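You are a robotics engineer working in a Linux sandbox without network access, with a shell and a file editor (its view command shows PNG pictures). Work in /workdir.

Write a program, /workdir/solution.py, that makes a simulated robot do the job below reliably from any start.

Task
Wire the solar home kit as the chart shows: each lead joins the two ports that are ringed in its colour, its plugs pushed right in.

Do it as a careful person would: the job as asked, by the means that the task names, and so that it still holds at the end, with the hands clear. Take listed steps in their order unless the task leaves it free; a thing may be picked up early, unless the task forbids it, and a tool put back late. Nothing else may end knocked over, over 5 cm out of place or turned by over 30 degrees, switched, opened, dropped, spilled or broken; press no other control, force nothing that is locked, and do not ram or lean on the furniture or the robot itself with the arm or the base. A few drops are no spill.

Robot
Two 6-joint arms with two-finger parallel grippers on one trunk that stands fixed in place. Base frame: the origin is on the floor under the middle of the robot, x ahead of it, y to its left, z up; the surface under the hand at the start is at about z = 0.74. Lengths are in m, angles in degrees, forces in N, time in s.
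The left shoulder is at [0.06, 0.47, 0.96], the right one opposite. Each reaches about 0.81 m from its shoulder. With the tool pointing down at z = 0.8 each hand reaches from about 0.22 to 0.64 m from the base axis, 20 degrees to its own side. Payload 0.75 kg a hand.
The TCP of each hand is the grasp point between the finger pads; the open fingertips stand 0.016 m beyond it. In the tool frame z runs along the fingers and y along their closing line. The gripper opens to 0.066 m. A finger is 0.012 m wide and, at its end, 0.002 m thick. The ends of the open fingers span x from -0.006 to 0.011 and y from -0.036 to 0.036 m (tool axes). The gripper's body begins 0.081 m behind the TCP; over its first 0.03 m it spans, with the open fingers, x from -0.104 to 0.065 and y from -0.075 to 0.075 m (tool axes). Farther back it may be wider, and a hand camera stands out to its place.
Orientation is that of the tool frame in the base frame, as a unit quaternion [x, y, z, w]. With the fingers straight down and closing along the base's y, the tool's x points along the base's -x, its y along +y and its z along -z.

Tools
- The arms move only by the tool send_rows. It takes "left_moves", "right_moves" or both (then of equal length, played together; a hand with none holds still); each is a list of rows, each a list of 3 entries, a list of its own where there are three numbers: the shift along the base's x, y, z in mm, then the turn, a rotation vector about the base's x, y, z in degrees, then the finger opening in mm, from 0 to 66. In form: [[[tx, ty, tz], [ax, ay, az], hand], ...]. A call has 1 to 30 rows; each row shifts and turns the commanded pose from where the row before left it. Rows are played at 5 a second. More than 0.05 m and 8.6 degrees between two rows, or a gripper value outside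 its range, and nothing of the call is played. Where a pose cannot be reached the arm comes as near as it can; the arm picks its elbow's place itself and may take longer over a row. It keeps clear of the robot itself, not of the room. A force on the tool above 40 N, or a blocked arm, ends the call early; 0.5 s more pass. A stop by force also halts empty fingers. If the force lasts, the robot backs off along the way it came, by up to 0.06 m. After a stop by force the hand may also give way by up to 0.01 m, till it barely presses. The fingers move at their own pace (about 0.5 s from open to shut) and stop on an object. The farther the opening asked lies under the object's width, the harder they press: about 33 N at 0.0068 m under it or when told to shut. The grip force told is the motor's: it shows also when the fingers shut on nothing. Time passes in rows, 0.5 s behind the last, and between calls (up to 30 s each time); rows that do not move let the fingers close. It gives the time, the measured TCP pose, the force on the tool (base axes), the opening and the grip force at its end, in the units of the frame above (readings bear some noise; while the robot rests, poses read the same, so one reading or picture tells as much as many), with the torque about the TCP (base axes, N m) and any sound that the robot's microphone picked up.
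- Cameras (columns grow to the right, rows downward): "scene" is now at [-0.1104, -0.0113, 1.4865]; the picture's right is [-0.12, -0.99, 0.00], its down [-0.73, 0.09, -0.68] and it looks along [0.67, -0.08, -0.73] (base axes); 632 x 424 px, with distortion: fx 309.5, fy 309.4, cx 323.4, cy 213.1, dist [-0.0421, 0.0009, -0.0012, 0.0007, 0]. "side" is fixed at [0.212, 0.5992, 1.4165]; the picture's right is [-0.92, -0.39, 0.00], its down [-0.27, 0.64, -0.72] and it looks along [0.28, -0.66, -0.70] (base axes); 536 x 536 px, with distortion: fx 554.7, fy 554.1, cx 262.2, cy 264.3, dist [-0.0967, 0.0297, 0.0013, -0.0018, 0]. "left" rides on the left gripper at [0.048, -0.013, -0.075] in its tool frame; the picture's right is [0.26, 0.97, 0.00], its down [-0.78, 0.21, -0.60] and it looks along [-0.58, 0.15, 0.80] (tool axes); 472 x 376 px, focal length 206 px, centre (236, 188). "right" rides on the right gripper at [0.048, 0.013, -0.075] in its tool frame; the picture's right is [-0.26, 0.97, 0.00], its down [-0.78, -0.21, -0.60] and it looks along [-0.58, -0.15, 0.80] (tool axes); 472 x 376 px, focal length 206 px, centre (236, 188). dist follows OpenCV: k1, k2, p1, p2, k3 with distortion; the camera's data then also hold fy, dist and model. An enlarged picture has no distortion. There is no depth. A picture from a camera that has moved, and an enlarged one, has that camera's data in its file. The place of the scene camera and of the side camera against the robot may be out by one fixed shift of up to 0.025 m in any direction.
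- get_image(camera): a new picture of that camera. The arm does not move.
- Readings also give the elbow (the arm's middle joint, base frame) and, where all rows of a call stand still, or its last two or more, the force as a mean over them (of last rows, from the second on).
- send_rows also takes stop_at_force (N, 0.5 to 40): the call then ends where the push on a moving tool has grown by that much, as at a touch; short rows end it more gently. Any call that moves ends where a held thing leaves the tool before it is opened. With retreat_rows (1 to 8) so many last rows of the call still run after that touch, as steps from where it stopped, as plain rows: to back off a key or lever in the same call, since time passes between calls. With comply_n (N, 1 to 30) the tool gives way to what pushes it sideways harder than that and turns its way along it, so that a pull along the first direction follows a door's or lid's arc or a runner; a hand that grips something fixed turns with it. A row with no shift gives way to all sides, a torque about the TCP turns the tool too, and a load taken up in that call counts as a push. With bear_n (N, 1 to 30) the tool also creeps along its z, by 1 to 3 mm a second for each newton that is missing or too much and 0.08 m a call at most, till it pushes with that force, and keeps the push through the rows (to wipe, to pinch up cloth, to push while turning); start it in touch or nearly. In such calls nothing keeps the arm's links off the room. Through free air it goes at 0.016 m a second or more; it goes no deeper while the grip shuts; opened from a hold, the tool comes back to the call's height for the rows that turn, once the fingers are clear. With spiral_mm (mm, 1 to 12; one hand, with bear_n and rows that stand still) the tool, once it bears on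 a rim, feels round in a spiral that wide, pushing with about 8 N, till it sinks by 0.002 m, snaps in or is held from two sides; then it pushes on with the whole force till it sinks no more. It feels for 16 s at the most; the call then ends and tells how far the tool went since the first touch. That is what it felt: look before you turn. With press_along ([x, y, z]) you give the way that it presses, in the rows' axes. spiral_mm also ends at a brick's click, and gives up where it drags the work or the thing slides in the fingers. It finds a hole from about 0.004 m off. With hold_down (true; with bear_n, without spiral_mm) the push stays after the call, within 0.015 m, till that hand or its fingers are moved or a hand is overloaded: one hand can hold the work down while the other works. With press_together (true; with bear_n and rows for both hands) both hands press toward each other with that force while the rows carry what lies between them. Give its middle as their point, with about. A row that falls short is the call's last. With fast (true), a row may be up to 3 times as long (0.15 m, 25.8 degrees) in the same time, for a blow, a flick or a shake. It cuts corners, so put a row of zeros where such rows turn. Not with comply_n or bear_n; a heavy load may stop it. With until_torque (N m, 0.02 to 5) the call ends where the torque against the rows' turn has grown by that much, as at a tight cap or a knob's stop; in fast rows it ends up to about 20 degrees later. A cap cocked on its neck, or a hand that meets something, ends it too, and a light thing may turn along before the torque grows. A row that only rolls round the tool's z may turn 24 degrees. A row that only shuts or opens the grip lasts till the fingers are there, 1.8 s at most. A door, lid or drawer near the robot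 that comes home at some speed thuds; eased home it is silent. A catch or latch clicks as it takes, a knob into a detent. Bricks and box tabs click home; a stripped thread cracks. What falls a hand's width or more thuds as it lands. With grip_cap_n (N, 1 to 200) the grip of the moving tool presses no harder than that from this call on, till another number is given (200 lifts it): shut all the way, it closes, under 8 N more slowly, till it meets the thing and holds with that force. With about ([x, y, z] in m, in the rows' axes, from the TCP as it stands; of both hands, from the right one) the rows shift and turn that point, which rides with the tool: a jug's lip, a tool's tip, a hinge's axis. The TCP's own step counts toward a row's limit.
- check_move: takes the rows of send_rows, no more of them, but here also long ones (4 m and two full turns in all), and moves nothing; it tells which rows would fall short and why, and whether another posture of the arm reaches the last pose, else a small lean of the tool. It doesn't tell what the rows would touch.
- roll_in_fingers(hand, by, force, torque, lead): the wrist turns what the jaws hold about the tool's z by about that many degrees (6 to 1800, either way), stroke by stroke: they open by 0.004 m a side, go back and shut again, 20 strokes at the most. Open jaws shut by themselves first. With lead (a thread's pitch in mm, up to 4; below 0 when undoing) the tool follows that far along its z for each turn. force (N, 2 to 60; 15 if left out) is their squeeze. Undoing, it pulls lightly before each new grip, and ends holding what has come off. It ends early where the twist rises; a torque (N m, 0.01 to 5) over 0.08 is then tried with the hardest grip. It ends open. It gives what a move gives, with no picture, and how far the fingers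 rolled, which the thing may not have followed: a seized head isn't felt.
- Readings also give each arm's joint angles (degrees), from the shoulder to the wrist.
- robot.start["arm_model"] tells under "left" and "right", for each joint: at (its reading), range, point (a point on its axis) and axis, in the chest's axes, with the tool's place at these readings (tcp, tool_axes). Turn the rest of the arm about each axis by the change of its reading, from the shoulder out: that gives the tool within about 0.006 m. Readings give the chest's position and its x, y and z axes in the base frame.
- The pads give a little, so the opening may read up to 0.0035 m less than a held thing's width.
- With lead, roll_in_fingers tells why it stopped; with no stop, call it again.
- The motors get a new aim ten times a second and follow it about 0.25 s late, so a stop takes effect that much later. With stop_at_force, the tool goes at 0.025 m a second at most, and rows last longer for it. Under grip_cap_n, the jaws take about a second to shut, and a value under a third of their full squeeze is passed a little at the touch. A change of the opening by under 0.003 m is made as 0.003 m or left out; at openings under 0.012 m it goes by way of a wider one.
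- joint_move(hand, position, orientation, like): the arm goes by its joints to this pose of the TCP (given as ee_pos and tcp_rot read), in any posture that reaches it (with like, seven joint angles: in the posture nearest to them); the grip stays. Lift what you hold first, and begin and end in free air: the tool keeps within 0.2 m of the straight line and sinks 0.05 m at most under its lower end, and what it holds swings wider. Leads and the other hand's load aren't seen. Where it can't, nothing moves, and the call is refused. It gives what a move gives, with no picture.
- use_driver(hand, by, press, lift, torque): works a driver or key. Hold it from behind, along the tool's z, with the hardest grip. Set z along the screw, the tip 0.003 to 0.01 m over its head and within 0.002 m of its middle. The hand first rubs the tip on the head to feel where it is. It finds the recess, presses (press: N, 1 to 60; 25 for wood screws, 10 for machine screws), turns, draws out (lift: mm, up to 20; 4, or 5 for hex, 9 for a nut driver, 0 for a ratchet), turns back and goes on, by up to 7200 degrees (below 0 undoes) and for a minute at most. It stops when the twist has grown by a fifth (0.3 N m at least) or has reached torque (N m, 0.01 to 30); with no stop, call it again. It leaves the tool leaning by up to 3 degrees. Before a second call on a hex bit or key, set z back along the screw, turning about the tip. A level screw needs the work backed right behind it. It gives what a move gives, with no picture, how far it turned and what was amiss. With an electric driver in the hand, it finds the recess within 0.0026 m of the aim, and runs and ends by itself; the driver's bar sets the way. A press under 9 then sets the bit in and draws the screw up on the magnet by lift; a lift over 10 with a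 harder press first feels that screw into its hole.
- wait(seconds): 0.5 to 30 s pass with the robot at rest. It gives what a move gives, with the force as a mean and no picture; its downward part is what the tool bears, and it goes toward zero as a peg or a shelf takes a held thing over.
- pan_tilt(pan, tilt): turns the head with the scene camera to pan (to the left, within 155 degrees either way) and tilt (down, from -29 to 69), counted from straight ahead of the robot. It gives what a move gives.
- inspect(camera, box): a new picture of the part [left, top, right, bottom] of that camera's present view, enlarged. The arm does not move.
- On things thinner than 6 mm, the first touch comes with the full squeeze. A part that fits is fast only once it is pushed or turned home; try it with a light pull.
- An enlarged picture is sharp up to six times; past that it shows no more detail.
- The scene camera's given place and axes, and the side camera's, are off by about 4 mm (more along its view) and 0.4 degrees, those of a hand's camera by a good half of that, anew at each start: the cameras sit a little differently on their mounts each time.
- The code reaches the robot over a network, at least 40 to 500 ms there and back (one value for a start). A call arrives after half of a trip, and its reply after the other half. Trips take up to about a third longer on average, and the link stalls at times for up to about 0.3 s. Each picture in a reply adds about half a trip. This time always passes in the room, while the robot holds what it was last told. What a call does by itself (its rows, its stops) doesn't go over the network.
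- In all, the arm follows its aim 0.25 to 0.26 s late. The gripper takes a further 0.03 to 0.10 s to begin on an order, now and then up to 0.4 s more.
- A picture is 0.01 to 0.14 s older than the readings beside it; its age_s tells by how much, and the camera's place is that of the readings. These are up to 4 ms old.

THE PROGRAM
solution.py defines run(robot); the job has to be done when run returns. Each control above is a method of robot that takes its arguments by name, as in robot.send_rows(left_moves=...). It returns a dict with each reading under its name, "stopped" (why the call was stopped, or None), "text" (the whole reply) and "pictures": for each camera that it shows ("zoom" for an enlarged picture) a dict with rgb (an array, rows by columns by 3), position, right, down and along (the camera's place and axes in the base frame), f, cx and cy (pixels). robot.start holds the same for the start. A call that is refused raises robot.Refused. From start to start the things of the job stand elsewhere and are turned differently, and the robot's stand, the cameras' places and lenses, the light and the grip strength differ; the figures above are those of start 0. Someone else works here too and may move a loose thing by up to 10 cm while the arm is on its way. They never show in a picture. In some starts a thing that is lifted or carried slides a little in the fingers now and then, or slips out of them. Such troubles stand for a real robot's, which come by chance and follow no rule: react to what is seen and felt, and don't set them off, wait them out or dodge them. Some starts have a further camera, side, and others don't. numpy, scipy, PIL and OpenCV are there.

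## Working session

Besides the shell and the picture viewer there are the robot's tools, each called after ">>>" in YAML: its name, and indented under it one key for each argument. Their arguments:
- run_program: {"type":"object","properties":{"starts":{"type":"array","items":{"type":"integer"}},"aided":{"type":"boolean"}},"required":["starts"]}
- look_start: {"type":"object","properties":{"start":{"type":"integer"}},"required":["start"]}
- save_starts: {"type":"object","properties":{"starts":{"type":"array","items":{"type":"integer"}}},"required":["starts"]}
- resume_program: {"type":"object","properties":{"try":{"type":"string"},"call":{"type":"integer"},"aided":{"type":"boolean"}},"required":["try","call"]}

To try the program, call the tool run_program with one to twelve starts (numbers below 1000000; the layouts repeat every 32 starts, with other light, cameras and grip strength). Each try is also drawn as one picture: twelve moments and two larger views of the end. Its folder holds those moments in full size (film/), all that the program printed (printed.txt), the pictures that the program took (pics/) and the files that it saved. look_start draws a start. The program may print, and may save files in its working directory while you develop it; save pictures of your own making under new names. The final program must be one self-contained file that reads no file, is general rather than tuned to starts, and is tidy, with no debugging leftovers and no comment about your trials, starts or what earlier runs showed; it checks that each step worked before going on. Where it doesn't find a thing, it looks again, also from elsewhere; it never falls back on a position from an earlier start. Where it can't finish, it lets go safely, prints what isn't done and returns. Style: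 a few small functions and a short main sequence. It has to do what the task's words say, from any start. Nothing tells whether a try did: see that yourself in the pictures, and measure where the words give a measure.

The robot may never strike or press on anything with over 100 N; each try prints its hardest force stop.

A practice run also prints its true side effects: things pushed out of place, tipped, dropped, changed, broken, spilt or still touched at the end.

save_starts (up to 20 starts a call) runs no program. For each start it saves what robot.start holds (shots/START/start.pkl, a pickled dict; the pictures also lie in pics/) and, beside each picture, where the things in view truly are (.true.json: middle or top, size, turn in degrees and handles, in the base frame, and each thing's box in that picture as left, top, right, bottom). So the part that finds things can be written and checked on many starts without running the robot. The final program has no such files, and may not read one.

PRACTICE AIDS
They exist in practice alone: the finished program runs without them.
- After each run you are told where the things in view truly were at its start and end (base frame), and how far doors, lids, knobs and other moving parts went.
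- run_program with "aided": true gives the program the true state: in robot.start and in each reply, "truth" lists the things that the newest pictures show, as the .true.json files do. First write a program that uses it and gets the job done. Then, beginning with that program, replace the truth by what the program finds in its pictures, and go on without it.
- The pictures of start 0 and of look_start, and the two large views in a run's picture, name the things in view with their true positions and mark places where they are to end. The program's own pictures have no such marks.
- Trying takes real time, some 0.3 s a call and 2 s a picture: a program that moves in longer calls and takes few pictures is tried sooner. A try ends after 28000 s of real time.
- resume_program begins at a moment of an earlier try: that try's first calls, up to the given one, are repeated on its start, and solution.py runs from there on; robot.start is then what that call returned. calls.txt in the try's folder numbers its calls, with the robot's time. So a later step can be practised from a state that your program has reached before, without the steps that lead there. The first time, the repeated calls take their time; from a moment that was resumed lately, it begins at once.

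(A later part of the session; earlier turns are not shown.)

View /workdir/v/a.png

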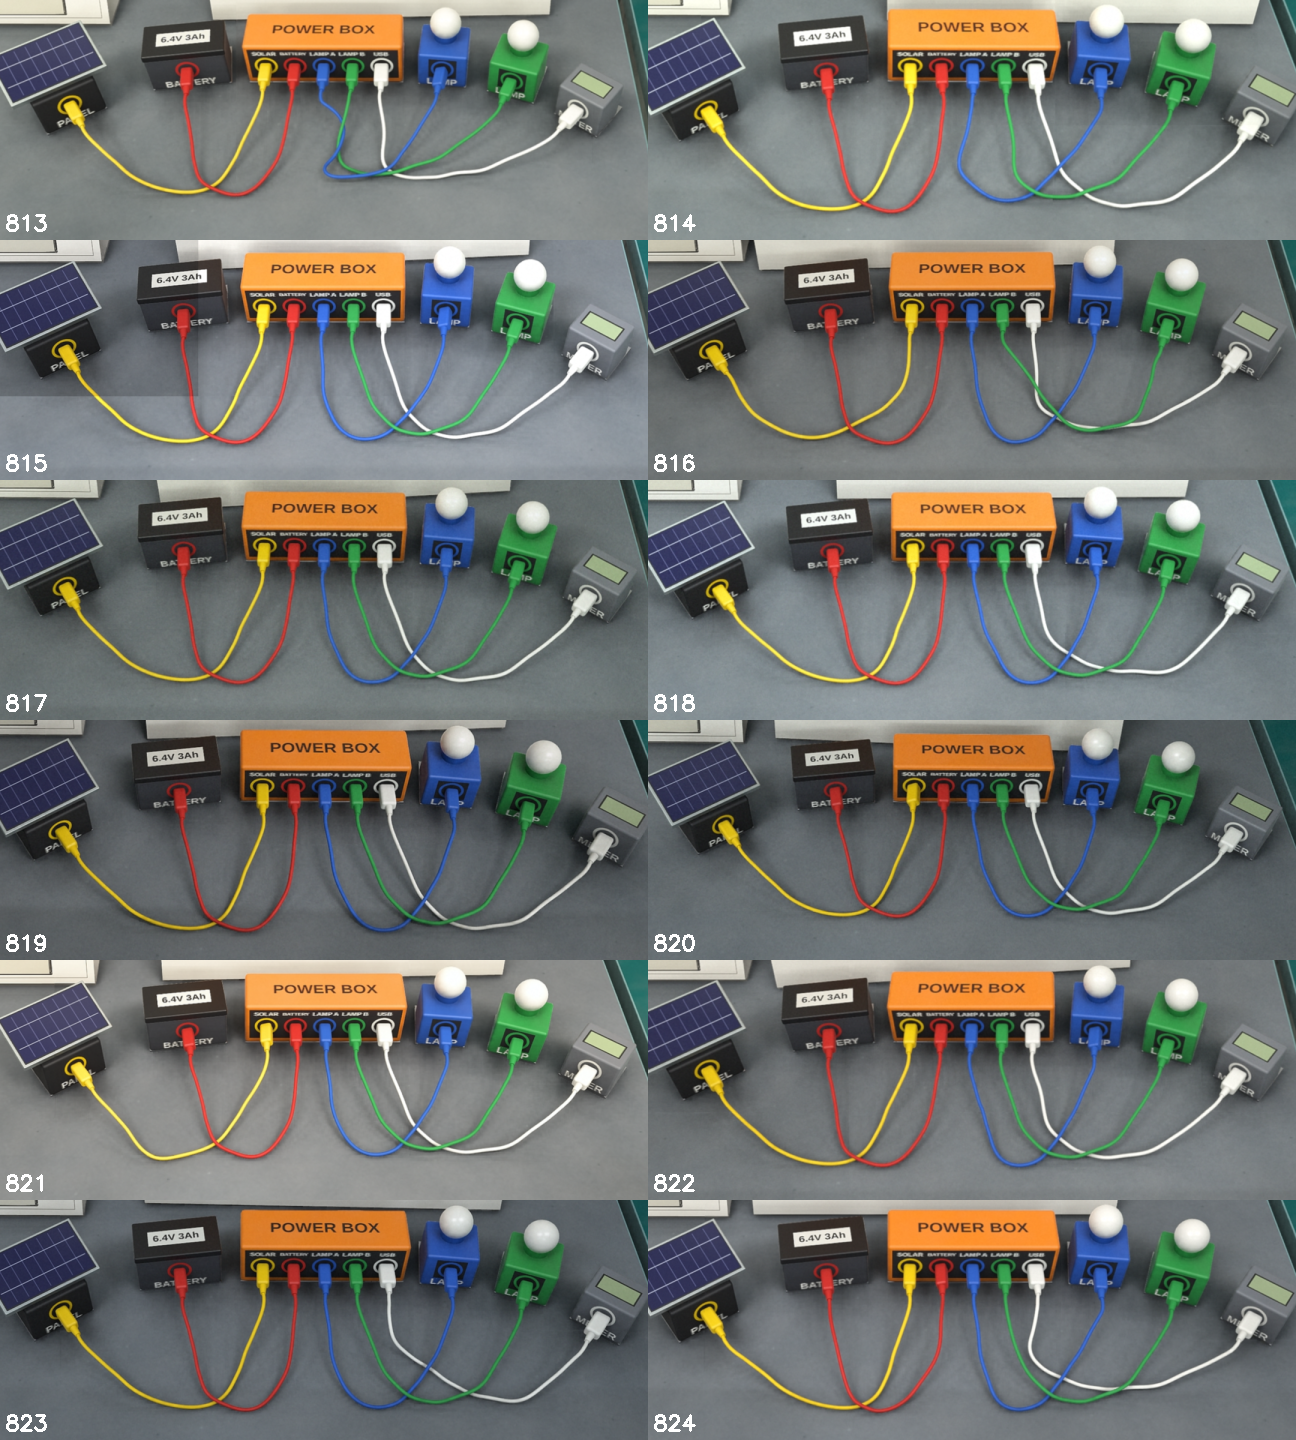

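>>> run_program:
  starts: [825,826,827,828,829,830,831,832,833,834,835,836]

```text
start 825: the program ran to its end; ended at 958 s after 762 calls; force stops 0; side effects: none; picture: runs/063_start825/film.png
truly, at the start (base frame, m): yellow test lead middle [0.379, 0.013, 0.743]; yellow plug middle [0.377, 0.183, 0.746], turned 1.0 degrees; yellow plug middle [0.381, -0.158, 0.746], turned -179.0 degrees; red test lead middle [0.445, 0.112, 0.743]; red plug middle [0.404, 0.276, 0.746], turned 10.0 degrees; red plug middle [0.471, -0.05, 0.746], turned 169.0 degrees; blue test lead middle [0.414, -0.091, 0.743]; blue plug middle [0.423, 0.079, 0.746], turned -3.0 degrees; blue plug middle [0.403, -0.262, 0.746], turned 177.0 degrees; green test lead middle [0.326, -0.069, 0.743]; green plug middle [0.346, 0.1, 0.746], turned -7.0 degrees; green plug middle [0.305, -0.239, 0.746], turned 173.0 degrees; white test lead middle [0.468, -0.017, 0.744]; white plug middle [0.457, 0.148, 0.746], turned 21.0 degrees; white plug middle [0.455, -0.187, 0.746], turned -179.0 degrees; wiring chart middle [0.678, -0.022, 0.904], turned -87.0 degrees
truly, at the end (base frame, m): yellow test lead middle [0.386, 0.121, 0.761]; yellow plug middle [0.43, 0.234, 0.772], turned 125.0 degrees; yellow plug middle [0.488, 0.034, 0.771], turned -90.0 degrees; red test lead middle [0.411, 0.078, 0.763]; red plug middle [0.481, 0.121, 0.772], turned -68.0 degrees; red plug middle [0.488, 0.001, 0.772], turned -96.0 degrees; blue test lead middle [0.397, -0.093, 0.757]; blue plug middle [0.488, -0.032, 0.772], turned -90.0 degrees; blue plug middle [0.483, -0.166, 0.772], turned -96.0 degrees; green test lead middle [0.393, -0.14, 0.759]; green plug middle [0.488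, -0.065, 0.772], turned -90.0 degrees; green plug middle [0.466, -0.241, 0.772], turned -110.0 degrees; white test lead middle [0.393, -0.17, 0.758]; white plug middle [0.487, -0.099, 0.772], turned -90.0 degrees; white plug middle [0.425, -0.307, 0.772], turned -128.0 degrees; lantern cell middle [0.301, -0.631, 0.756], turned -90.0 degrees
truly, parts that move: white flat box right front ear turns from 90 (shut) to 0 (open) degrees: -0 at the start, -0 to -0 on the way, -0 at the end
something keeps the fingers off the plug
another lead lies on the yellow plug

start 826: the program ran to its end; ended at 1231 s after 837 calls; force stops 0; side effects: none; picture: runs/063_start826/film.png
truly, at the start (base frame, m): yellow test lead middle [0.398, 0.061, 0.743]; yellow plug middle [0.399, 0.231, 0.746], turned 0.0 degrees; yellow plug middle [0.398, -0.11, 0.746], turned 179.0 degrees; red test lead middle [0.324, 0.084, 0.743]; red plug middle [0.289, 0.251, 0.746], turned 8.0 degrees; red plug middle [0.383, -0.075, 0.749], turned -151.0 degrees; blue test lead middle [0.462, -0.034, 0.743]; blue plug middle [0.471, 0.135, 0.746], turned 1.0 degrees; blue plug middle [0.445, -0.203, 0.746], turned 172.0 degrees; green test lead middle [0.337, -0.087, 0.743]; green plug middle [0.3, 0.08, 0.746], turned 12.0 degrees; green plug middle [0.373, -0.254, 0.746], turned -168.0 degrees; white test lead middle [0.452, 0.033, 0.744]; white plug middle [0.447, 0.203, 0.746], turned 1.0 degrees; white plug middle [0.446, -0.137, 0.748], turned 175.0 degrees; wiring chart middle [0.672, 0.026, 0.904], turned -84.0 degrees
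truly, at the end (base frame, m): yellow test lead middle [0.384, 0.161, 0.755]; yellow plug middle [0.43, 0.284, 0.771], turned -55.0 degrees; yellow plug middle [0.488, 0.084, 0.772], turned -90.0 degrees; red test lead middle [0.395, 0.106, 0.757]; red plug middle [0.481, 0.171, 0.772], turned -82.0 degrees; red plug middle [0.488, 0.051, 0.772], turned -90.0 degrees; blue test lead middle [0.434, -0.002, 0.758]; blue plug middle [0.488, 0.018, 0.772], turned -90.0 degrees; blue plug middle [0.483, -0.116, 0.772], turned -96.0 degrees; green test lead middle [0.394, -0.089, 0.758]; green plug middle [0.488, -0.015, 0.772], turned -90.0 degrees; green plug middle [0.466, -0.19, 0.772], turned -110.0 degrees; white test lead middle [0.384, -0.129, 0.756]; white plug middle [0.488, -0.048, 0.772], turned -90.0 degrees; white plug middle [0.426, -0.257, 0.772], turned -128.0 degrees; lantern cell middle [0.302, -0.58, 0.756], turned -90.0 degrees
truly, parts that move: white flat box right front ear turns from 90 (shut) to 0 (open) degrees: -0 at the start, -0 to -0 on the way, -0 at the end
the blue plug is not seen in the fingers

start 827: the program ran to its end; ended at 689 s after 624 calls; force stops 0; side effects: none; picture: runs/063_start827/film.png
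truly, at the start (base frame, m): yellow test lead middle [0.445, -0.041, 0.743]; yellow plug middle [0.462, 0.129, 0.746], turned -6.0 degrees; yellow plug middle [0.427, -0.211, 0.746], turned 174.0 degrees; red test lead middle [0.37, 0.022, 0.743]; red plug middle [0.389, 0.192, 0.746], turned -6.0 degrees; red plug middle [0.351, -0.148, 0.746], turned 174.0 degrees; blue test lead middle [0.469, -0.108, 0.743]; blue plug middle [0.469, 0.063, 0.746], turned -1.0 degrees; blue plug middle [0.466, -0.278, 0.746], turned 179.0 degrees; green test lead middle [0.377, -0.161, 0.743]; green plug middle [0.405, 0.007, 0.746], turned -10.0 degrees; green plug middle [0.348, -0.329, 0.746], turned 170.0 degrees; white test lead middle [0.512, -0.047, 0.743]; white plug middle [0.519, 0.123, 0.746], turned -3.0 degrees; white plug middle [0.504, -0.218, 0.746], turned 177.0 degrees; wiring chart middle [0.743, -0.05, 0.904], turned -92.0 degrees
truly, at the end (base frame, m): yellow test lead middle [0.433, 0.062, 0.757]; yellow plug middle [0.48, 0.184, 0.772], turned -55.0 degrees; yellow plug middle [0.538, -0.016, 0.772], turned -90.0 degrees; red test lead middle [0.445, 0.006, 0.757]; red plug middle [0.531, 0.071, 0.772], turned -82.0 degrees; red plug middle [0.538, -0.049, 0.772], turned -90.0 degrees; blue test lead middle [0.447, -0.144, 0.758]; blue plug middle [0.538, -0.083, 0.772], turned -90.0 degrees; blue plug middle [0.533, -0.216, 0.772], turned -96.0 degrees; green test lead middle [0.443, -0.19, 0.76]; green plug middle [0.538, -0.115, 0.772], turned -90.0 degrees; green plug middle [0.515, -0.291, 0.773], turned -110.0 degrees; white test lead middle [0.448, -0.221, 0.759]; white plug middle [0.537, -0.149, 0.773], turned -90.0 degrees; white plug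 middle [0.475, -0.357, 0.772], turned -128.0 degrees; lantern cell middle [0.351, -0.681, 0.756], turned -90.0 degrees
truly, parts that move: white flat box right front ear turns from 90 (shut) to 0 (open) degrees: -0 at the start, -0 to -0 on the way, -0 at the end

start 828: the program ran to its end; ended at 1204 s after 850 calls; force stops 0; side effects: none; picture: runs/063_start828/film.png
truly, at the start (base frame, m): yellow test lead middle [0.39, 0.128, 0.743]; yellow plug middle [0.395, 0.299, 0.746], turned -2.0 degrees; yellow plug middle [0.383, -0.043, 0.746], turned 178.0 degrees; red test lead middle [0.315, 0.071, 0.743]; red plug middle [0.3, 0.241, 0.746], turned 5.0 degrees; red plug middle [0.328, -0.1, 0.746], turned -175.0 degrees; blue test lead middle [0.411, -0.028, 0.743]; blue plug middle [0.414, 0.143, 0.746], turned -1.0 degrees; blue plug middle [0.393, -0.197, 0.746], turned 168.0 degrees; green test lead middle [0.433, -0.124, 0.744]; green plug middle [0.468, 0.043, 0.746], turned -10.0 degrees; green plug middle [0.393, -0.29, 0.746], turned 166.0 degrees; white test lead middle [0.455, 0.028, 0.743]; white plug middle [0.452, 0.198, 0.746], turned 1.0 degrees; white plug middle [0.457, -0.143, 0.746], turned 179.0 degrees; wiring chart middle [0.667, -0.025, 0.904], turned -95.0 degrees
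truly, at the end (base frame, m): yellow test lead middle [0.384, 0.161, 0.756]; yellow plug middle [0.43, 0.284, 0.772], turned -55.0 degrees; yellow plug middle [0.488, 0.084, 0.772], turned -90.0 degrees; red test lead middle [0.395, 0.105, 0.757]; red plug middle [0.481, 0.171, 0.772], turned -82.0 degrees; red plug middle [0.488, 0.05, 0.772], turned -90.0 degrees; blue test lead middle [0.396, -0.045, 0.758]; blue plug middle [0.488, 0.017, 0.772], turned -90.0 degrees; blue plug middle [0.482, -0.116, 0.773], turned -96.0 degrees; green test lead middle [0.395, -0.086, 0.757]; green plug middle [0.488, -0.016, 0.772], turned -90.0 degrees; green plug middle [0.465, -0.19, 0.773], turned -110.0 degrees; white test lead middle [0.389, -0.122, 0.759]; white plug middle [0.487, -0.048, 0.772], turned -91.0 degrees; white plug middle [0.426, -0.256, 0.772], turned -129.0 degrees; lantern cell middle [0.301, -0.581, 0.756], turned -90.0 degrees
truly, parts that move: white flat box right front ear turns from 90 (shut) to 0 (open) degrees: -0 at the start, -0 to -0 on the way, -0 at the end
stopped in row 4 (right hand): the held thing left the tool; the commanded pose is now the measured one
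something holds the left hand back

start 829: the program ran to its end; ended at 979 s after 709 calls; force stops 0; side effects: none; picture: runs/063_start829/film.png
truly, at the start (base frame, m): yellow test lead middle [0.386, 0.062, 0.743]; yellow plug middle [0.386, 0.233, 0.746], turned 0.0 degrees; yellow plug middle [0.384, -0.108, 0.746], turned 180.0 degrees; red test lead middle [0.326, 0.115, 0.743]; red plug middle [0.321, 0.286, 0.746], turned 0.0 degrees; red plug middle [0.335, -0.055, 0.746], turned -176.0 degrees; blue test lead middle [0.417, 0.004, 0.743]; blue plug middle [0.416, 0.174, 0.746], turned 0.0 degrees; blue plug middle [0.417, -0.167, 0.746], turned -180.0 degrees; green test lead middle [0.323, -0.064, 0.743]; green plug middle [0.355, 0.103, 0.746], turned -11.0 degrees; green plug middle [0.29, -0.232, 0.746], turned 169.0 degrees; white test lead middle [0.459, 0.008, 0.743]; white plug middle [0.463, 0.178, 0.746], turned -2.0 degrees; white plug middle [0.453, -0.162, 0.746], turned 178.0 degrees; wiring chart middle [0.684, 0.047, 0.904], turned -90.0 degrees
truly, at the end (base frame, m): yellow test lead middle [0.383, 0.164, 0.756]; yellow plug middle [0.43, 0.284, 0.772], turned -55.0 degrees; yellow plug middle [0.488, 0.084, 0.772], turned -90.0 degrees; red test lead middle [0.395, 0.107, 0.756]; red plug middle [0.481, 0.171, 0.772], turned -82.0 degrees; red plug middle [0.488, 0.051, 0.772], turned -90.0 degrees; blue test lead middle [0.397, -0.048, 0.757]; blue plug middle [0.488, 0.018, 0.772], turned -90.0 degrees; blue plug middle [0.483, -0.116, 0.772], turned -95.0 degrees; green test lead middle [0.402, -0.074, 0.758]; green plug middle [0.488, -0.015, 0.772], turned -90.0 degrees; green plug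 middle [0.466, -0.19, 0.772], turned -111.0 degrees; white test lead middle [0.384, -0.129, 0.756]; white plug middle [0.487, -0.049, 0.772], turned -90.0 degrees; white plug middle [0.425, -0.257, 0.772], turned -128.0 degrees; lantern cell middle [0.302, -0.58, 0.756], turned -90.0 degrees

start 830: the program ran to its end; ended at 791 s after 682 calls; force stops 0; side effects: none; picture: runs/063_start830/film.png
truly, at the start (base frame, m): yellow test lead middle [0.385, 0.157, 0.743]; yellow plug middle [0.388, 0.328, 0.746], turned -1.0 degrees; yellow plug middle [0.381, -0.013, 0.746], turned 179.0 degrees; red test lead middle [0.293, 0.158, 0.743]; red plug middle [0.293, 0.329, 0.746], turned 0.0 degrees; red plug middle [0.292, -0.013, 0.746], turned 180.0 degrees; blue test lead middle [0.405, 0.028, 0.743]; blue plug middle [0.416, 0.198, 0.746], turned -4.0 degrees; blue plug middle [0.392, -0.143, 0.746], turned 176.0 degrees; green test lead middle [0.348, -0.027, 0.743]; green plug middle [0.355, 0.144, 0.746], turned -3.0 degrees; green plug middle [0.339, -0.197, 0.746], turned 177.0 degrees; white test lead middle [0.466, 0.099, 0.743]; white plug middle [0.465, 0.269, 0.746], turned 0.0 degrees; white plug middle [0.467, -0.072, 0.746], turned -180.0 degrees; wiring chart middle [0.686, 0.109, 0.904], turned -88.0 degrees
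truly, at the end (base frame, m): yellow test lead middle [0.384, 0.212, 0.756]; yellow plug middle [0.43, 0.334, 0.772], turned -55.0 degrees; yellow plug middle [0.488, 0.133, 0.772], turned -90.0 degrees; red test lead middle [0.395, 0.155, 0.757]; red plug middle [0.481, 0.221, 0.772], turned -82.0 degrees; red plug middle [0.488, 0.1, 0.772], turned -90.0 degrees; blue test lead middle [0.398, 0.01, 0.756]; blue plug middle [0.488, 0.068, 0.772], turned -90.0 degrees; blue plug middle [0.483, -0.066, 0.772], turned -96.0 degrees; green test lead middle [0.393, -0.04, 0.759]; green plug middle [0.488, 0.034, 0.772], turned -90.0 degrees; green plug middle [0.466, -0.141, 0.772], turned -110.0 degrees; white test lead middle [0.384, -0.079, 0.756]; white plug middle [0.488, 0.002, 0.772], turned -90.0 degrees; white plug middle [0.426, -0.207, 0.772], turned -128.0 degrees; lantern cell middle [0.301, -0.531, 0.756], turned -90.0 degrees

start 831: the program ran to its end; ended at 1165 s after 770 calls; force stops 0; side effects: none; picture: runs/063_start831/film.png
truly, at the start (base frame, m): yellow test lead middle [0.401, 0.07, 0.743]; yellow plug middle [0.422, 0.239, 0.746], turned -7.0 degrees; yellow plug middle [0.379, -0.099, 0.746], turned 173.0 degrees; red test lead middle [0.321, 0.129, 0.743]; red plug middle [0.31, 0.299, 0.746], turned 3.0 degrees; red plug middle [0.33, -0.041, 0.746], turned -177.0 degrees; blue test lead middle [0.412, -0.052, 0.743]; blue plug middle [0.425, 0.119, 0.746], turned -5.0 degrees; blue plug middle [0.398, -0.222, 0.746], turned 176.0 degrees; green test lead middle [0.357, -0.014, 0.743]; green plug middle [0.353, 0.156, 0.746], turned 1.0 degrees; green plug middle [0.36, -0.185, 0.746], turned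 -179.0 degrees; white test lead middle [0.46, 0.029, 0.743]; white plug middle [0.468, 0.199, 0.746], turned -3.0 degrees; white plug middle [0.451, -0.142, 0.746], turned 177.0 degrees; wiring chart middle [0.692, 0.06, 0.904], turned -92.0 degrees
truly, at the end (base frame, m): yellow test lead middle [0.384, 0.163, 0.755]; yellow plug middle [0.43, 0.284, 0.772], turned 30.0 degrees; yellow plug middle [0.488, 0.084, 0.772], turned -94.0 degrees; red test lead middle [0.395, 0.106, 0.758]; red plug middle [0.481, 0.171, 0.772], turned -82.0 degrees; red plug middle [0.488, 0.05, 0.772], turned -90.0 degrees; blue test lead middle [0.399, -0.039, 0.755]; blue plug middle [0.488, 0.018, 0.772], turned -90.0 degrees; blue plug middle [0.483, -0.116, 0.772], turned -96.0 degrees; green test lead middle [0.393, -0.09, 0.763]; green plug middle [0.488, -0.016, 0.772], turned -90.0 degrees; green plug middle [0.465, -0.191, 0.772], turned -110.0 degrees; white test lead middle [0.396, -0.131, 0.758]; white plug middle [0.487, -0.049, 0.771], turned -90.0 degrees; white plug middle [0.425, -0.257, 0.772], turned -128.0 degrees; lantern cell middle [0.301, -0.581, 0.756], turned -90.0 degrees
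truly, parts that move: white flat box right front ear turns from 90 (shut) to 0 (open) degrees: -0 at the start, -0 to -0 on the way, -0 at the end
something keeps the fingers off the plug

start 832: the program ran to its end; ended at 1034 s after 706 calls; force stops 0; side effects: none; picture: runs/063_start832/film.png
truly, at the start (base frame, m): yellow test lead middle [0.37, 0.114, 0.743]; yellow plug middle [0.358, 0.284, 0.746], turned 4.0 degrees; yellow plug middle [0.382, -0.056, 0.746], turned -176.0 degrees; red test lead middle [0.289, 0.067, 0.743]; red plug middle [0.287, 0.237, 0.746], turned 0.0 degrees; red plug middle [0.289, -0.104, 0.746], turned -180.0 degrees; blue test lead middle [0.396, 0.022, 0.743]; blue plug middle [0.404, 0.193, 0.746], turned -3.0 degrees; blue plug middle [0.387, -0.148, 0.746], turned 177.0 degrees; green test lead middle [0.347, -0.092, 0.743]; green plug middle [0.346, 0.078, 0.746], turned 0.0 degrees; green plug middle [0.347, -0.263, 0.746], turned -180.0 degrees; white test lead middle [0.451, 0.032, 0.743]; white plug middle [0.45, 0.202, 0.746], turned 0.0 degrees; white plug middle [0.451, -0.139, 0.746], turned -180.0 degrees; wiring chart middle [0.667, -0.052, 0.904], turned -94.0 degrees
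truly, at the end (base frame, m): yellow test lead middle [0.384, 0.161, 0.757]; yellow plug middle [0.43, 0.284, 0.772], turned -55.0 degrees; yellow plug middle [0.488, 0.083, 0.772], turned -90.0 degrees; red test lead middle [0.395, 0.105, 0.757]; red plug middle [0.481, 0.171, 0.772], turned -82.0 degrees; red plug middle [0.488, 0.05, 0.772], turned -90.0 degrees; blue test lead middle [0.397, -0.04, 0.757]; blue plug middle [0.488, 0.018, 0.772], turned -90.0 degrees; blue plug middle [0.483, -0.116, 0.772], turned -96.0 degrees; green test lead middle [0.393, -0.09, 0.76]; green plug middle [0.488, -0.015, 0.772], turned -90.0 degrees; green plug middle [0.465, -0.191, 0.773], turned -109.0 degrees; white test lead middle [0.384, -0.129, 0.756]; white plug middle [0.488, -0.049, 0.772], turned -90.0 degrees; white plug middle [0.425, -0.257, 0.772], turned -128.0 degrees; lantern cell middle [0.301, -0.581, 0.756], turned -90.0 degrees
truly, parts that move: white flat box right front ear turns from 90 (shut) to 0 (open) degrees: -0 at the start, -0 to -0 on the way, -0 at the end

start 833: the program ran to its end; ended at 922 s after 738 calls; force stops 0; side effects: none; picture: runs/063_start833/film.png
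truly, at the start (base frame, m): yellow test lead middle [0.386, 0.055, 0.744]; yellow plug middle [0.374, 0.226, 0.746], turned 0.0 degrees; yellow plug middle [0.411, -0.114, 0.746], turned -167.0 degrees; red test lead middle [0.314, 0.026, 0.743]; red plug middle [0.319, 0.197, 0.746], turned -2.0 degrees; red plug middle [0.309, -0.145, 0.746], turned 178.0 degrees; blue test lead middle [0.406, -0.063, 0.743]; blue plug middle [0.406, 0.104, 0.746], turned 11.0 degrees; blue plug middle [0.394, -0.232, 0.746], turned 178.0 degrees; green test lead middle [0.351, -0.07, 0.743]; green plug middle [0.345, 0.1, 0.746], turned 2.0 degrees; green plug middle [0.356, -0.241, 0.746], turned -178.0 degrees; white test lead middle [0.448, 0.055, 0.743]; white plug middle [0.456, 0.225, 0.746], turned -3.0 degrees; white plug middle [0.439, -0.116, 0.746], turned 177.0 degrees; wiring chart middle [0.683, -0.043, 0.904], turned -88.0 degrees
truly, at the end (base frame, m): yellow test lead middle [0.384, 0.162, 0.756]; yellow plug middle [0.43, 0.284, 0.772], turned -55.0 degrees; yellow plug middle [0.488, 0.084, 0.772], turned -90.0 degrees; red test lead middle [0.395, 0.106, 0.757]; red plug middle [0.481, 0.171, 0.772], turned -83.0 degrees; red plug middle [0.488, 0.05, 0.772], turned -90.0 degrees; blue test lead middle [0.418, -0.013, 0.759]; blue plug middle [0.488, 0.018, 0.772], turned -91.0 degrees; blue plug middle [0.483, -0.115, 0.772], turned -99.0 degrees; green test lead middle [0.394, -0.09, 0.758]; green plug middle [0.488, -0.016, 0.772], turned -90.0 degrees; green plug middle [0.466, -0.191, 0.772], turned -110.0 degrees; white test lead middle [0.384, -0.129, 0.756]; white plug middle [0.488, -0.049, 0.772], turned -90.0 degrees; white plug middle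 [0.425, -0.257, 0.772], turned -128.0 degrees; lantern cell middle [0.301, -0.581, 0.756], turned -90.0 degrees

start 834: the program ran to its end; ended at 1128 s after 738 calls; force stops 0; side effects: none; picture: runs/063_start834/film.png
truly, at the start (base frame, m): yellow test lead middle [0.392, 0.032, 0.743]; yellow plug middle [0.383, 0.202, 0.746], turned 3.0 degrees; yellow plug middle [0.4, -0.139, 0.746], turned -177.0 degrees; red test lead middle [0.307, -0.018, 0.743]; red plug middle [0.326, 0.151, 0.746], turned -7.0 degrees; red plug middle [0.287, -0.188, 0.746], turned 173.0 degrees; blue test lead middle [0.419, -0.09, 0.743]; blue plug middle [0.424, 0.081, 0.746], turned -2.0 degrees; blue plug middle [0.412, -0.26, 0.746], turned 178.0 degrees; green test lead middle [0.348, -0.057, 0.743]; green plug middle [0.358, 0.114, 0.746], turned -4.0 degrees; green plug middle [0.336, -0.227, 0.746], turned 176.0 degrees; white test lead middle [0.454, -0.021, 0.743]; white plug middle [0.456, 0.15, 0.746], turned -1.0 degrees; white plug middle [0.451, -0.191, 0.746], turned 179.0 degrees; wiring chart middle [0.673, -0.092, 0.904], turned -88.0 degrees
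truly, at the end (base frame, m): yellow test lead middle [0.384, 0.111, 0.757]; yellow plug middle [0.43, 0.234, 0.772], turned -55.0 degrees; yellow plug middle [0.488, 0.034, 0.772], turned -90.0 degrees; red test lead middle [0.395, 0.056, 0.757]; red plug middle [0.481, 0.121, 0.772], turned -82.0 degrees; red plug middle [0.488, 0.001, 0.772], turned -90.0 degrees; blue test lead middle [0.397, -0.093, 0.758]; blue plug middle [0.488, -0.032, 0.772], turned -90.0 degrees; blue plug middle [0.483, -0.166, 0.772], turned -96.0 degrees; green test lead middle [0.394, -0.141, 0.759]; green plug middle [0.488, -0.065, 0.772], turned -90.0 degrees; green plug middle [0.466, -0.241, 0.772], turned -109.0 degrees; white test lead middle [0.387, -0.174, 0.757]; white plug middle [0.488, -0.099, 0.772], turned -90.0 degrees; white plug middle [0.426, -0.307, 0.772], turned -128.0 degrees; lantern cell middle [0.302, -0.63, 0.756], turned -90.0 degrees
truly, parts that move: white flat box right front ear turns from 90 (shut) to 0 (open) degrees: -0 at the start, -0 to -0 on the way, -0 at the end
something keeps the fingers off the plug

start 835: the program ran to its end; ended at 919 s after 760 calls; force stops 0; side effects: none; picture: runs/063_start835/film.png
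truly, at the start (base frame, m): yellow test lead middle [0.432, -0.045, 0.743]; yellow plug middle [0.416, 0.125, 0.746], turned 5.0 degrees; yellow plug middle [0.447, -0.215, 0.746], turned -175.0 degrees; red test lead middle [0.376, -0.01, 0.743]; red plug middle [0.364, 0.16, 0.746], turned 4.0 degrees; red plug middle [0.402, -0.178, 0.746], turned -164.0 degrees; blue test lead middle [0.47, -0.143, 0.743]; blue plug middle [0.465, 0.028, 0.746], turned 2.0 degrees; blue plug middle [0.474, -0.313, 0.746], turned -178.0 degrees; green test lead middle [0.387, -0.147, 0.743]; green plug middle [0.414, 0.022, 0.746], turned -9.0 degrees; green plug middle [0.36, -0.315, 0.746], turned 172.0 degrees; white test lead middle [0.508, -0.055, 0.743]; white plug middle [0.498, 0.115, 0.746], turned 3.0 degrees; white plug middle [0.517, -0.225, 0.746], turned -177.0 degrees
truly, at the end (base frame, m): yellow test lead middle [0.434, 0.061, 0.757]; yellow plug middle [0.48, 0.185, 0.772], turned -55.0 degrees; yellow plug middle [0.538, -0.016, 0.772], turned -90.0 degrees; red test lead middle [0.445, 0.006, 0.756]; red plug middle [0.531, 0.071, 0.772], turned -82.0 degrees; red plug middle [0.538, -0.049, 0.772], turned -90.0 degrees; blue test lead middle [0.447, -0.147, 0.76]; blue plug middle [0.538, -0.082, 0.772], turned -90.0 degrees; blue plug middle [0.533, -0.216, 0.772], turned -95.0 degrees; green test lead middle [0.452, -0.171, 0.76]; green plug middle [0.538, -0.115, 0.772], turned -91.0 degrees; green plug middle [0.515, -0.289, 0.772], turned -114.0 degrees; white test lead middle [0.433, -0.229, 0.756]; white plug middle [0.536, -0.148, 0.772], turned -90.0 degrees; white plug middle [0.476, -0.357, 0.772], turned -128.0 degrees; lantern cell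 middle [0.352, -0.68, 0.756], turned -90.0 degrees
truly, parts that move: white flat box right front ear turns from 90 (shut) to 0 (open) degrees: -0 at the start, -0 to -0 on the way, -0 at the end
the white plug does not line up with its port
something keeps the fingers off the plug

start 836: the program ran to its end; ended at 992 s after 719 calls; force stops 0; side effects: none; picture: runs/063_start836/film.png
truly, at the start (base frame, m): yellow test lead middle [0.378, 0.102, 0.743]; yellow plug middle [0.381, 0.272, 0.746], turned -1.0 degrees; yellow plug middle [0.374, -0.069, 0.746], turned 179.0 degrees; red test lead middle [0.323, 0.116, 0.743]; red plug middle [0.315, 0.286, 0.746], turned 3.0 degrees; red plug middle [0.331, -0.055, 0.746], turned -177.0 degrees; blue test lead middle [0.415, -0.055, 0.743]; blue plug middle [0.423, 0.116, 0.746], turned -3.0 degrees; blue plug middle [0.407, -0.225, 0.746], turned 177.0 degrees; green test lead middle [0.356, -0.014, 0.743]; green plug middle [0.359, 0.156, 0.746], turned -1.0 degrees; green plug middle [0.352, -0.185, 0.746], turned 179.0 degrees; white test lead middle [0.455, 0.092, 0.743]; white plug middle [0.453, 0.262, 0.746], turned 1.0 degrees; white plug middle [0.456, -0.079, 0.746], turned -179.0 degrees; wiring chart middle [0.675, 0.005, 0.904], turned -91.0 degrees
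truly, at the end (base frame, m): yellow test lead middle [0.384, 0.212, 0.756]; yellow plug middle [0.43, 0.334, 0.772], turned -55.0 degrees; yellow plug middle [0.488, 0.133, 0.772], turned -90.0 degrees; red test lead middle [0.395, 0.155, 0.757]; red plug middle [0.481, 0.221, 0.772], turned -82.0 degrees; red plug middle [0.488, 0.101, 0.772], turned -90.0 degrees; blue test lead middle [0.397, 0.008, 0.758]; blue plug middle [0.488, 0.067, 0.772], turned -90.0 degrees; blue plug middle [0.483, -0.066, 0.772], turned -97.0 degrees; green test lead middle [0.393, -0.04, 0.76]; green plug middle [0.488, 0.034, 0.772], turned -90.0 degrees; green plug middle [0.466, -0.141, 0.772], turned -110.0 degrees; white test lead middle [0.384, -0.083, 0.756]; white plug middle [0.488, 0.002, 0.772], turned -90.0 degrees; white plug middle [0.425, -0.207, 0.772], turned -128.0 degrees; lantern cell middle [0.301, -0.531, 0.756], turned -90.0 degrees
something keeps the fingers off the plug
```

```bash
cd /workdir; python3 t67.py 'runs/063_*'; cp v/a.png v/b.png; python3 t62.py 063_start835 063_start827 | cut -c1-120; python3 -c "
import cv2,numpy as np
cv2.imwrite('v/a.png',np.vstack([cv2.imread('v/box_063_start835.png'),cv2.imread('v/box_063_start827.png')]))"; grep -n "get_image\|joint_move" runs/063_start835/calls.txt | cut -d: -f2 | tr '\n' ';'
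```

```text
825 y+1: 0.3 y-1: 0.2 r+1: 0.9 r-1: 0.9 b+1: 0.7 b-1: 0.9 g+1: 0.8 g-1: 0.9 w+1: 0.2 w-1: 0.3
826 y+1:-0.1 y-1: 0.4 r+1: 0.8 r-1: 0.7 b+1: 0.7 b-1: 0.8 g+1: 0.8 g-1: 1.0 w+1: 0.3 w-1: 0.3
827 y+1: 0.6 y-1: 0.5 r+1: 0.6 r-1: 0.6 b+1: 0.9 b-1: 1.0 g+1: 0.6 g-1: 1.2 w+1: 0.1 w-1: 0.4
828 y+1: 0.4 y-1: 0.5 r+1: 0.6 r-1: 0.6 b+1: 0.5 b-1: 1.0 g+1: 0.9 g-1: 1.1 w+1: 0.6 w-1: 0.1
829 y+1: 0.6 y-1: 0.7 r+1: 0.6 r-1: 0.6 b+1: 0.7 b-1: 0.7 g+1: 0.7 g-1: 1.0 w+1:-0.0 w-1: 0.4
830 y+1: 0.7 y-1: 0.7 r+1: 0.9 r-1: 0.7 b+1: 0.8 b-1: 1.3 g+1: 0.8 g-1: 1.0 w+1: 0.5 w-1: 0.6
831 y+1: 0.7 y-1: 0.9 r+1: 0.6 r-1: 0.6 b+1: 0.7 b-1: 0.7 g+1: 0.7 g-1: 1.1 w+1:-0.2 w-1: 0.3
832 y+1: 0.8 y-1: 0.6 r+1: 0.8 r-1: 0.5 b+1: 0.8 b-1: 0.8 g+1: 0.8 g-1: 1.1 w+1: 0.5 w-1: 0.2
833 y+1: 0.8 y-1: 0.6 r+1: 0.4 r-1: 0.7 b+1: 0.6 b-1: 0.6 g+1: 0.8 g-1: 0.9 w+1: 0.5 w-1: 0.4
834 y+1: 0.8 y-1: 0.5 r+1: 0.6 r-1: 0.1 b+1: 0.5 b-1: 0.4 g+1: 0.6 g-1: 0.5 w+1:-0.5 w-1: 0.1
835 y+1: 0.3 y-1: 0.6 r+1: 0.3 r-1: 0.1 b+1: 0.3 b-1: 0.9 g+1: 0.6 g-1: 0.4 w+1:-1.1 w-1: 0.4
836 y+1: 0.4 y-1: 0.4 r+1: 0.6 r-1: 0.6 b+1: 0.6 b-1: 1.0 g+1: 0.8 g-1: 0.7 w+1: 0.5 w-1: 0.8
063_start835 18
49 y+1:  --  y-1:  --  r+1:  --  r-1:  --  b+1:  --  b-1:  --  g+1:  --  g-1:  --  w+1:  --  w-1:  -- 
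105 y+1:  --  y-1:  --  r+1:  --  r-1:  --  b+1:  --  b-1:  --  g+1:  --  g-1:  --  w+1:  --  w-1:  -- 
158 y+1:  --  y-1:  --  r+1:  --  r-1:  --  b+1:  --  b-1:  --  g+1:  --  g-1:  --  w+1:  --  w-1:  0.5
245 y+1:  --  y-1:  --  r+1:  --  r-1:  --  b+1:  --  b-1:  --  g+1:  --  g-1:  --  w+1: -0.9 w-1:  0.4
276 y+1:  --  y-1:  --  r+1:  --  r-1:  --  b+1:  --  b-1:  --  g+1:  --  g-1:  --  w+1: -0.9 w-1:  0.3
327 y+1:  --  y-1:  --  r+1:  --  r-1:  --  b+1:  --  b-1:  1.2 g+1:  --  g-1:  --  w+1: -0.9 w-1:  0.4
351 y+1:  --  y-1:  --  r+1:  --  r-1:  --  b+1:  --  b-1:  1.2 g+1:  --  g-1:  --  w+1: -0.9 w-1:  0.4
379 y+1:  --  y-1:  --  r+1:  --  r-1:  --  b+1:  --  b-1:  1.3 g+1:  --  g-1:  --  w+1: -1.0 w-1:  0.3
431 y+1:  --  y-1:  --  r+1:  --  r-1:  --  b+1:  1.2 b-1:  1.0 g+1:  --  g-1:  --  w+1: -1.0 w-1:  0.4
481 y+1:  --  y-1:  --  r+1:  --  r-1:  --  b+1:  1.1 b-1:  1.0 g+1:  --  g-1:  1.3 w+1: -1.0 w-1:  0.3
532 y+1:  --  y-1:  --  r+1:  --  r-1:  --  b+1:  0.8 b-1:  0.9 g+1:  0.7 g-1:  1.2 w+1: -1.1 w-1:  0.4
561 y+1:  --  y-1:  --  r+1:  --  r-1:  --  b+1:  0.8 b-1:  0.8 g+1:  0.7 g-1:  1.2 w+1: -1.1 w-1:  0.3
622 y+1:  0.3 y-1:  --  r+1:  --  r-1:  --  b+1:  0.8 b-1:  0.8 g+1:  0.7 g-1:  1.1 w+1: -1.1 w-1:  0.3
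671 y+1:  0.3 y-1:  0.6 r+1:  --  r-1:  --  b+1:  0.8 b-1:  0.8 g+1:  0.7 g-1:  1.1 w+1: -1.1 w-1:  0.4
700 y+1:  0.3 y-1:  0.6 r+1:  --  r-1:  --  b+1:  0.4 b-1:  0.8 g+1:  0.7 g-1:  0.4 w+1: -1.1 w-1:  0.3
749 y+1:  0.2 y-1:  0.5 r+1:  --  r-1:  0.1 b+1:  0.3 b-1:  0.8 g+1:  0.6 g-1:  0.4 w+1: -1.1 w-1:  0.3
802 y+1:  0.3 y-1:  0.6 r+1:  0.3 r-1:  0.1 b+1:  0.3 b-1:  0.9 g+1:  0.6 g-1:  0.4 w+1: -1.1 w-1:  0.4
063_start827 14
49 y+1:  --  y-1:  --  r+1:  --  r-1:  --  b+1:  --  b-1:  --  g+1:  --  g-1:  --  w+1:  --  w-1:  -- 
104 y+1:  --  y-1:  --  r+1:  --  r-1:  --  b+1:  --  b-1:  --  g+1:  --  g-1:  --  w+1:  --  w-1:  0.5
161 y+1:  --  y-1:  --  r+1:  --  r-1:  --  b+1:  --  b-1:  --  g+1:  --  g-1:  --  w+1:  0.1 w-1:  0.4
193 y+1:  --  y-1:  --  r+1:  --  r-1:  --  b+1:  --  b-1:  --  g+1:  --  g-1:  --  w+1:  0.1 w-1:  0.4
245 y+1:  --  y-1:  --  r+1:  --  r-1:  --  b+1:  --  b-1:  1.2 g+1:  --  g-1:  --  w+1:  0.1 w-1:  0.4
301 y+1:  --  y-1:  --  r+1:  --  r-1:  --  b+1:  1.1 b-1:  1.1 g+1:  --  g-1:  --  w+1:  0.1 w-1:  0.4
350 y+1:  --  y-1:  --  r+1:  --  r-1:  --  b+1:  1.0 b-1:  1.0 g+1:  --  g-1:  1.3 w+1:  0.2 w-1:  0.4
397 y+1:  --  y-1:  --  r+1:  --  r-1:  --  b+1:  0.9 b-1:  1.0 g+1:  0.7 g-1:  1.2 w+1:  0.1 w-1:  0.4
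426 y+1:  --  y-1:  --  r+1:  --  r-1:  --  b+1:  0.9 b-1:  1.0 g+1:  0.7 g-1:  1.2 w+1:  0.0 w-1:  0.4
493 y+1:  1.2 y-1:  --  r+1:  --  r-1:  --  b+1:  0.9 b-1:  0.9 g+1:  0.7 g-1:  1.1 w+1: -0.1 w-1:  0.4
543 y+1:  0.6 y-1:  0.5 r+1:  --  r-1:  --  b+1:  0.9 b-1:  0.9 g+1:  0.6 g-1:  1.1 w+1: -0.0 w-1:  0.4
615 y+1:  0.6 y-1:  0.5 r+1:  0.7 r-1:  --  b+1:  0.9 b-1:  0.9 g+1:  0.7 g-1:  1.3 w+1:  0.0 w-1:  0.4
661 y+1:  0.6 y-1:  0.5 r+1:  0.6 r-1:  0.6 b+1:  0.9 b-1:  1.0 g+1:  0.6 g-1:  1.2 w+1:  0.1 w-1:  0.4
4 9.8 s get_image;41 60.8 s get_image;89 117.7 s get_image;130 160.9 s joint_move;136 170.7 s get_image;171 208.4 s joint_move;192 226.6 s joint_move;210 242.7 s joint_move;216 252.2 s get_image;245 296.0 s get_image;287 345.3 s joint_move;293 355.0 s get_image;310 373.8 s joint_move;316 383.5 s get_image;331 409.8 s joint_move;342 428.0 s get_image;386 477.0 s joint_move;392 487.3 s get_image;434 534.0 s joint_move;440 543.4 s get_image;484 586.6 s joint_move;490 596.5 s get_image;518 638.3 s get_image;553 678.9 s joint_move;572 694.2 s joint_move;578 704.5 s get_image;594 722.3 s joint_move;620 748.3 s joint_move;626 758.7 s get_image;654 800.8 s get_image;696 847.6 s joint_move;702 858.0 s get_image;748 906.7 s joint_move;754 917.4 s get_image;
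```

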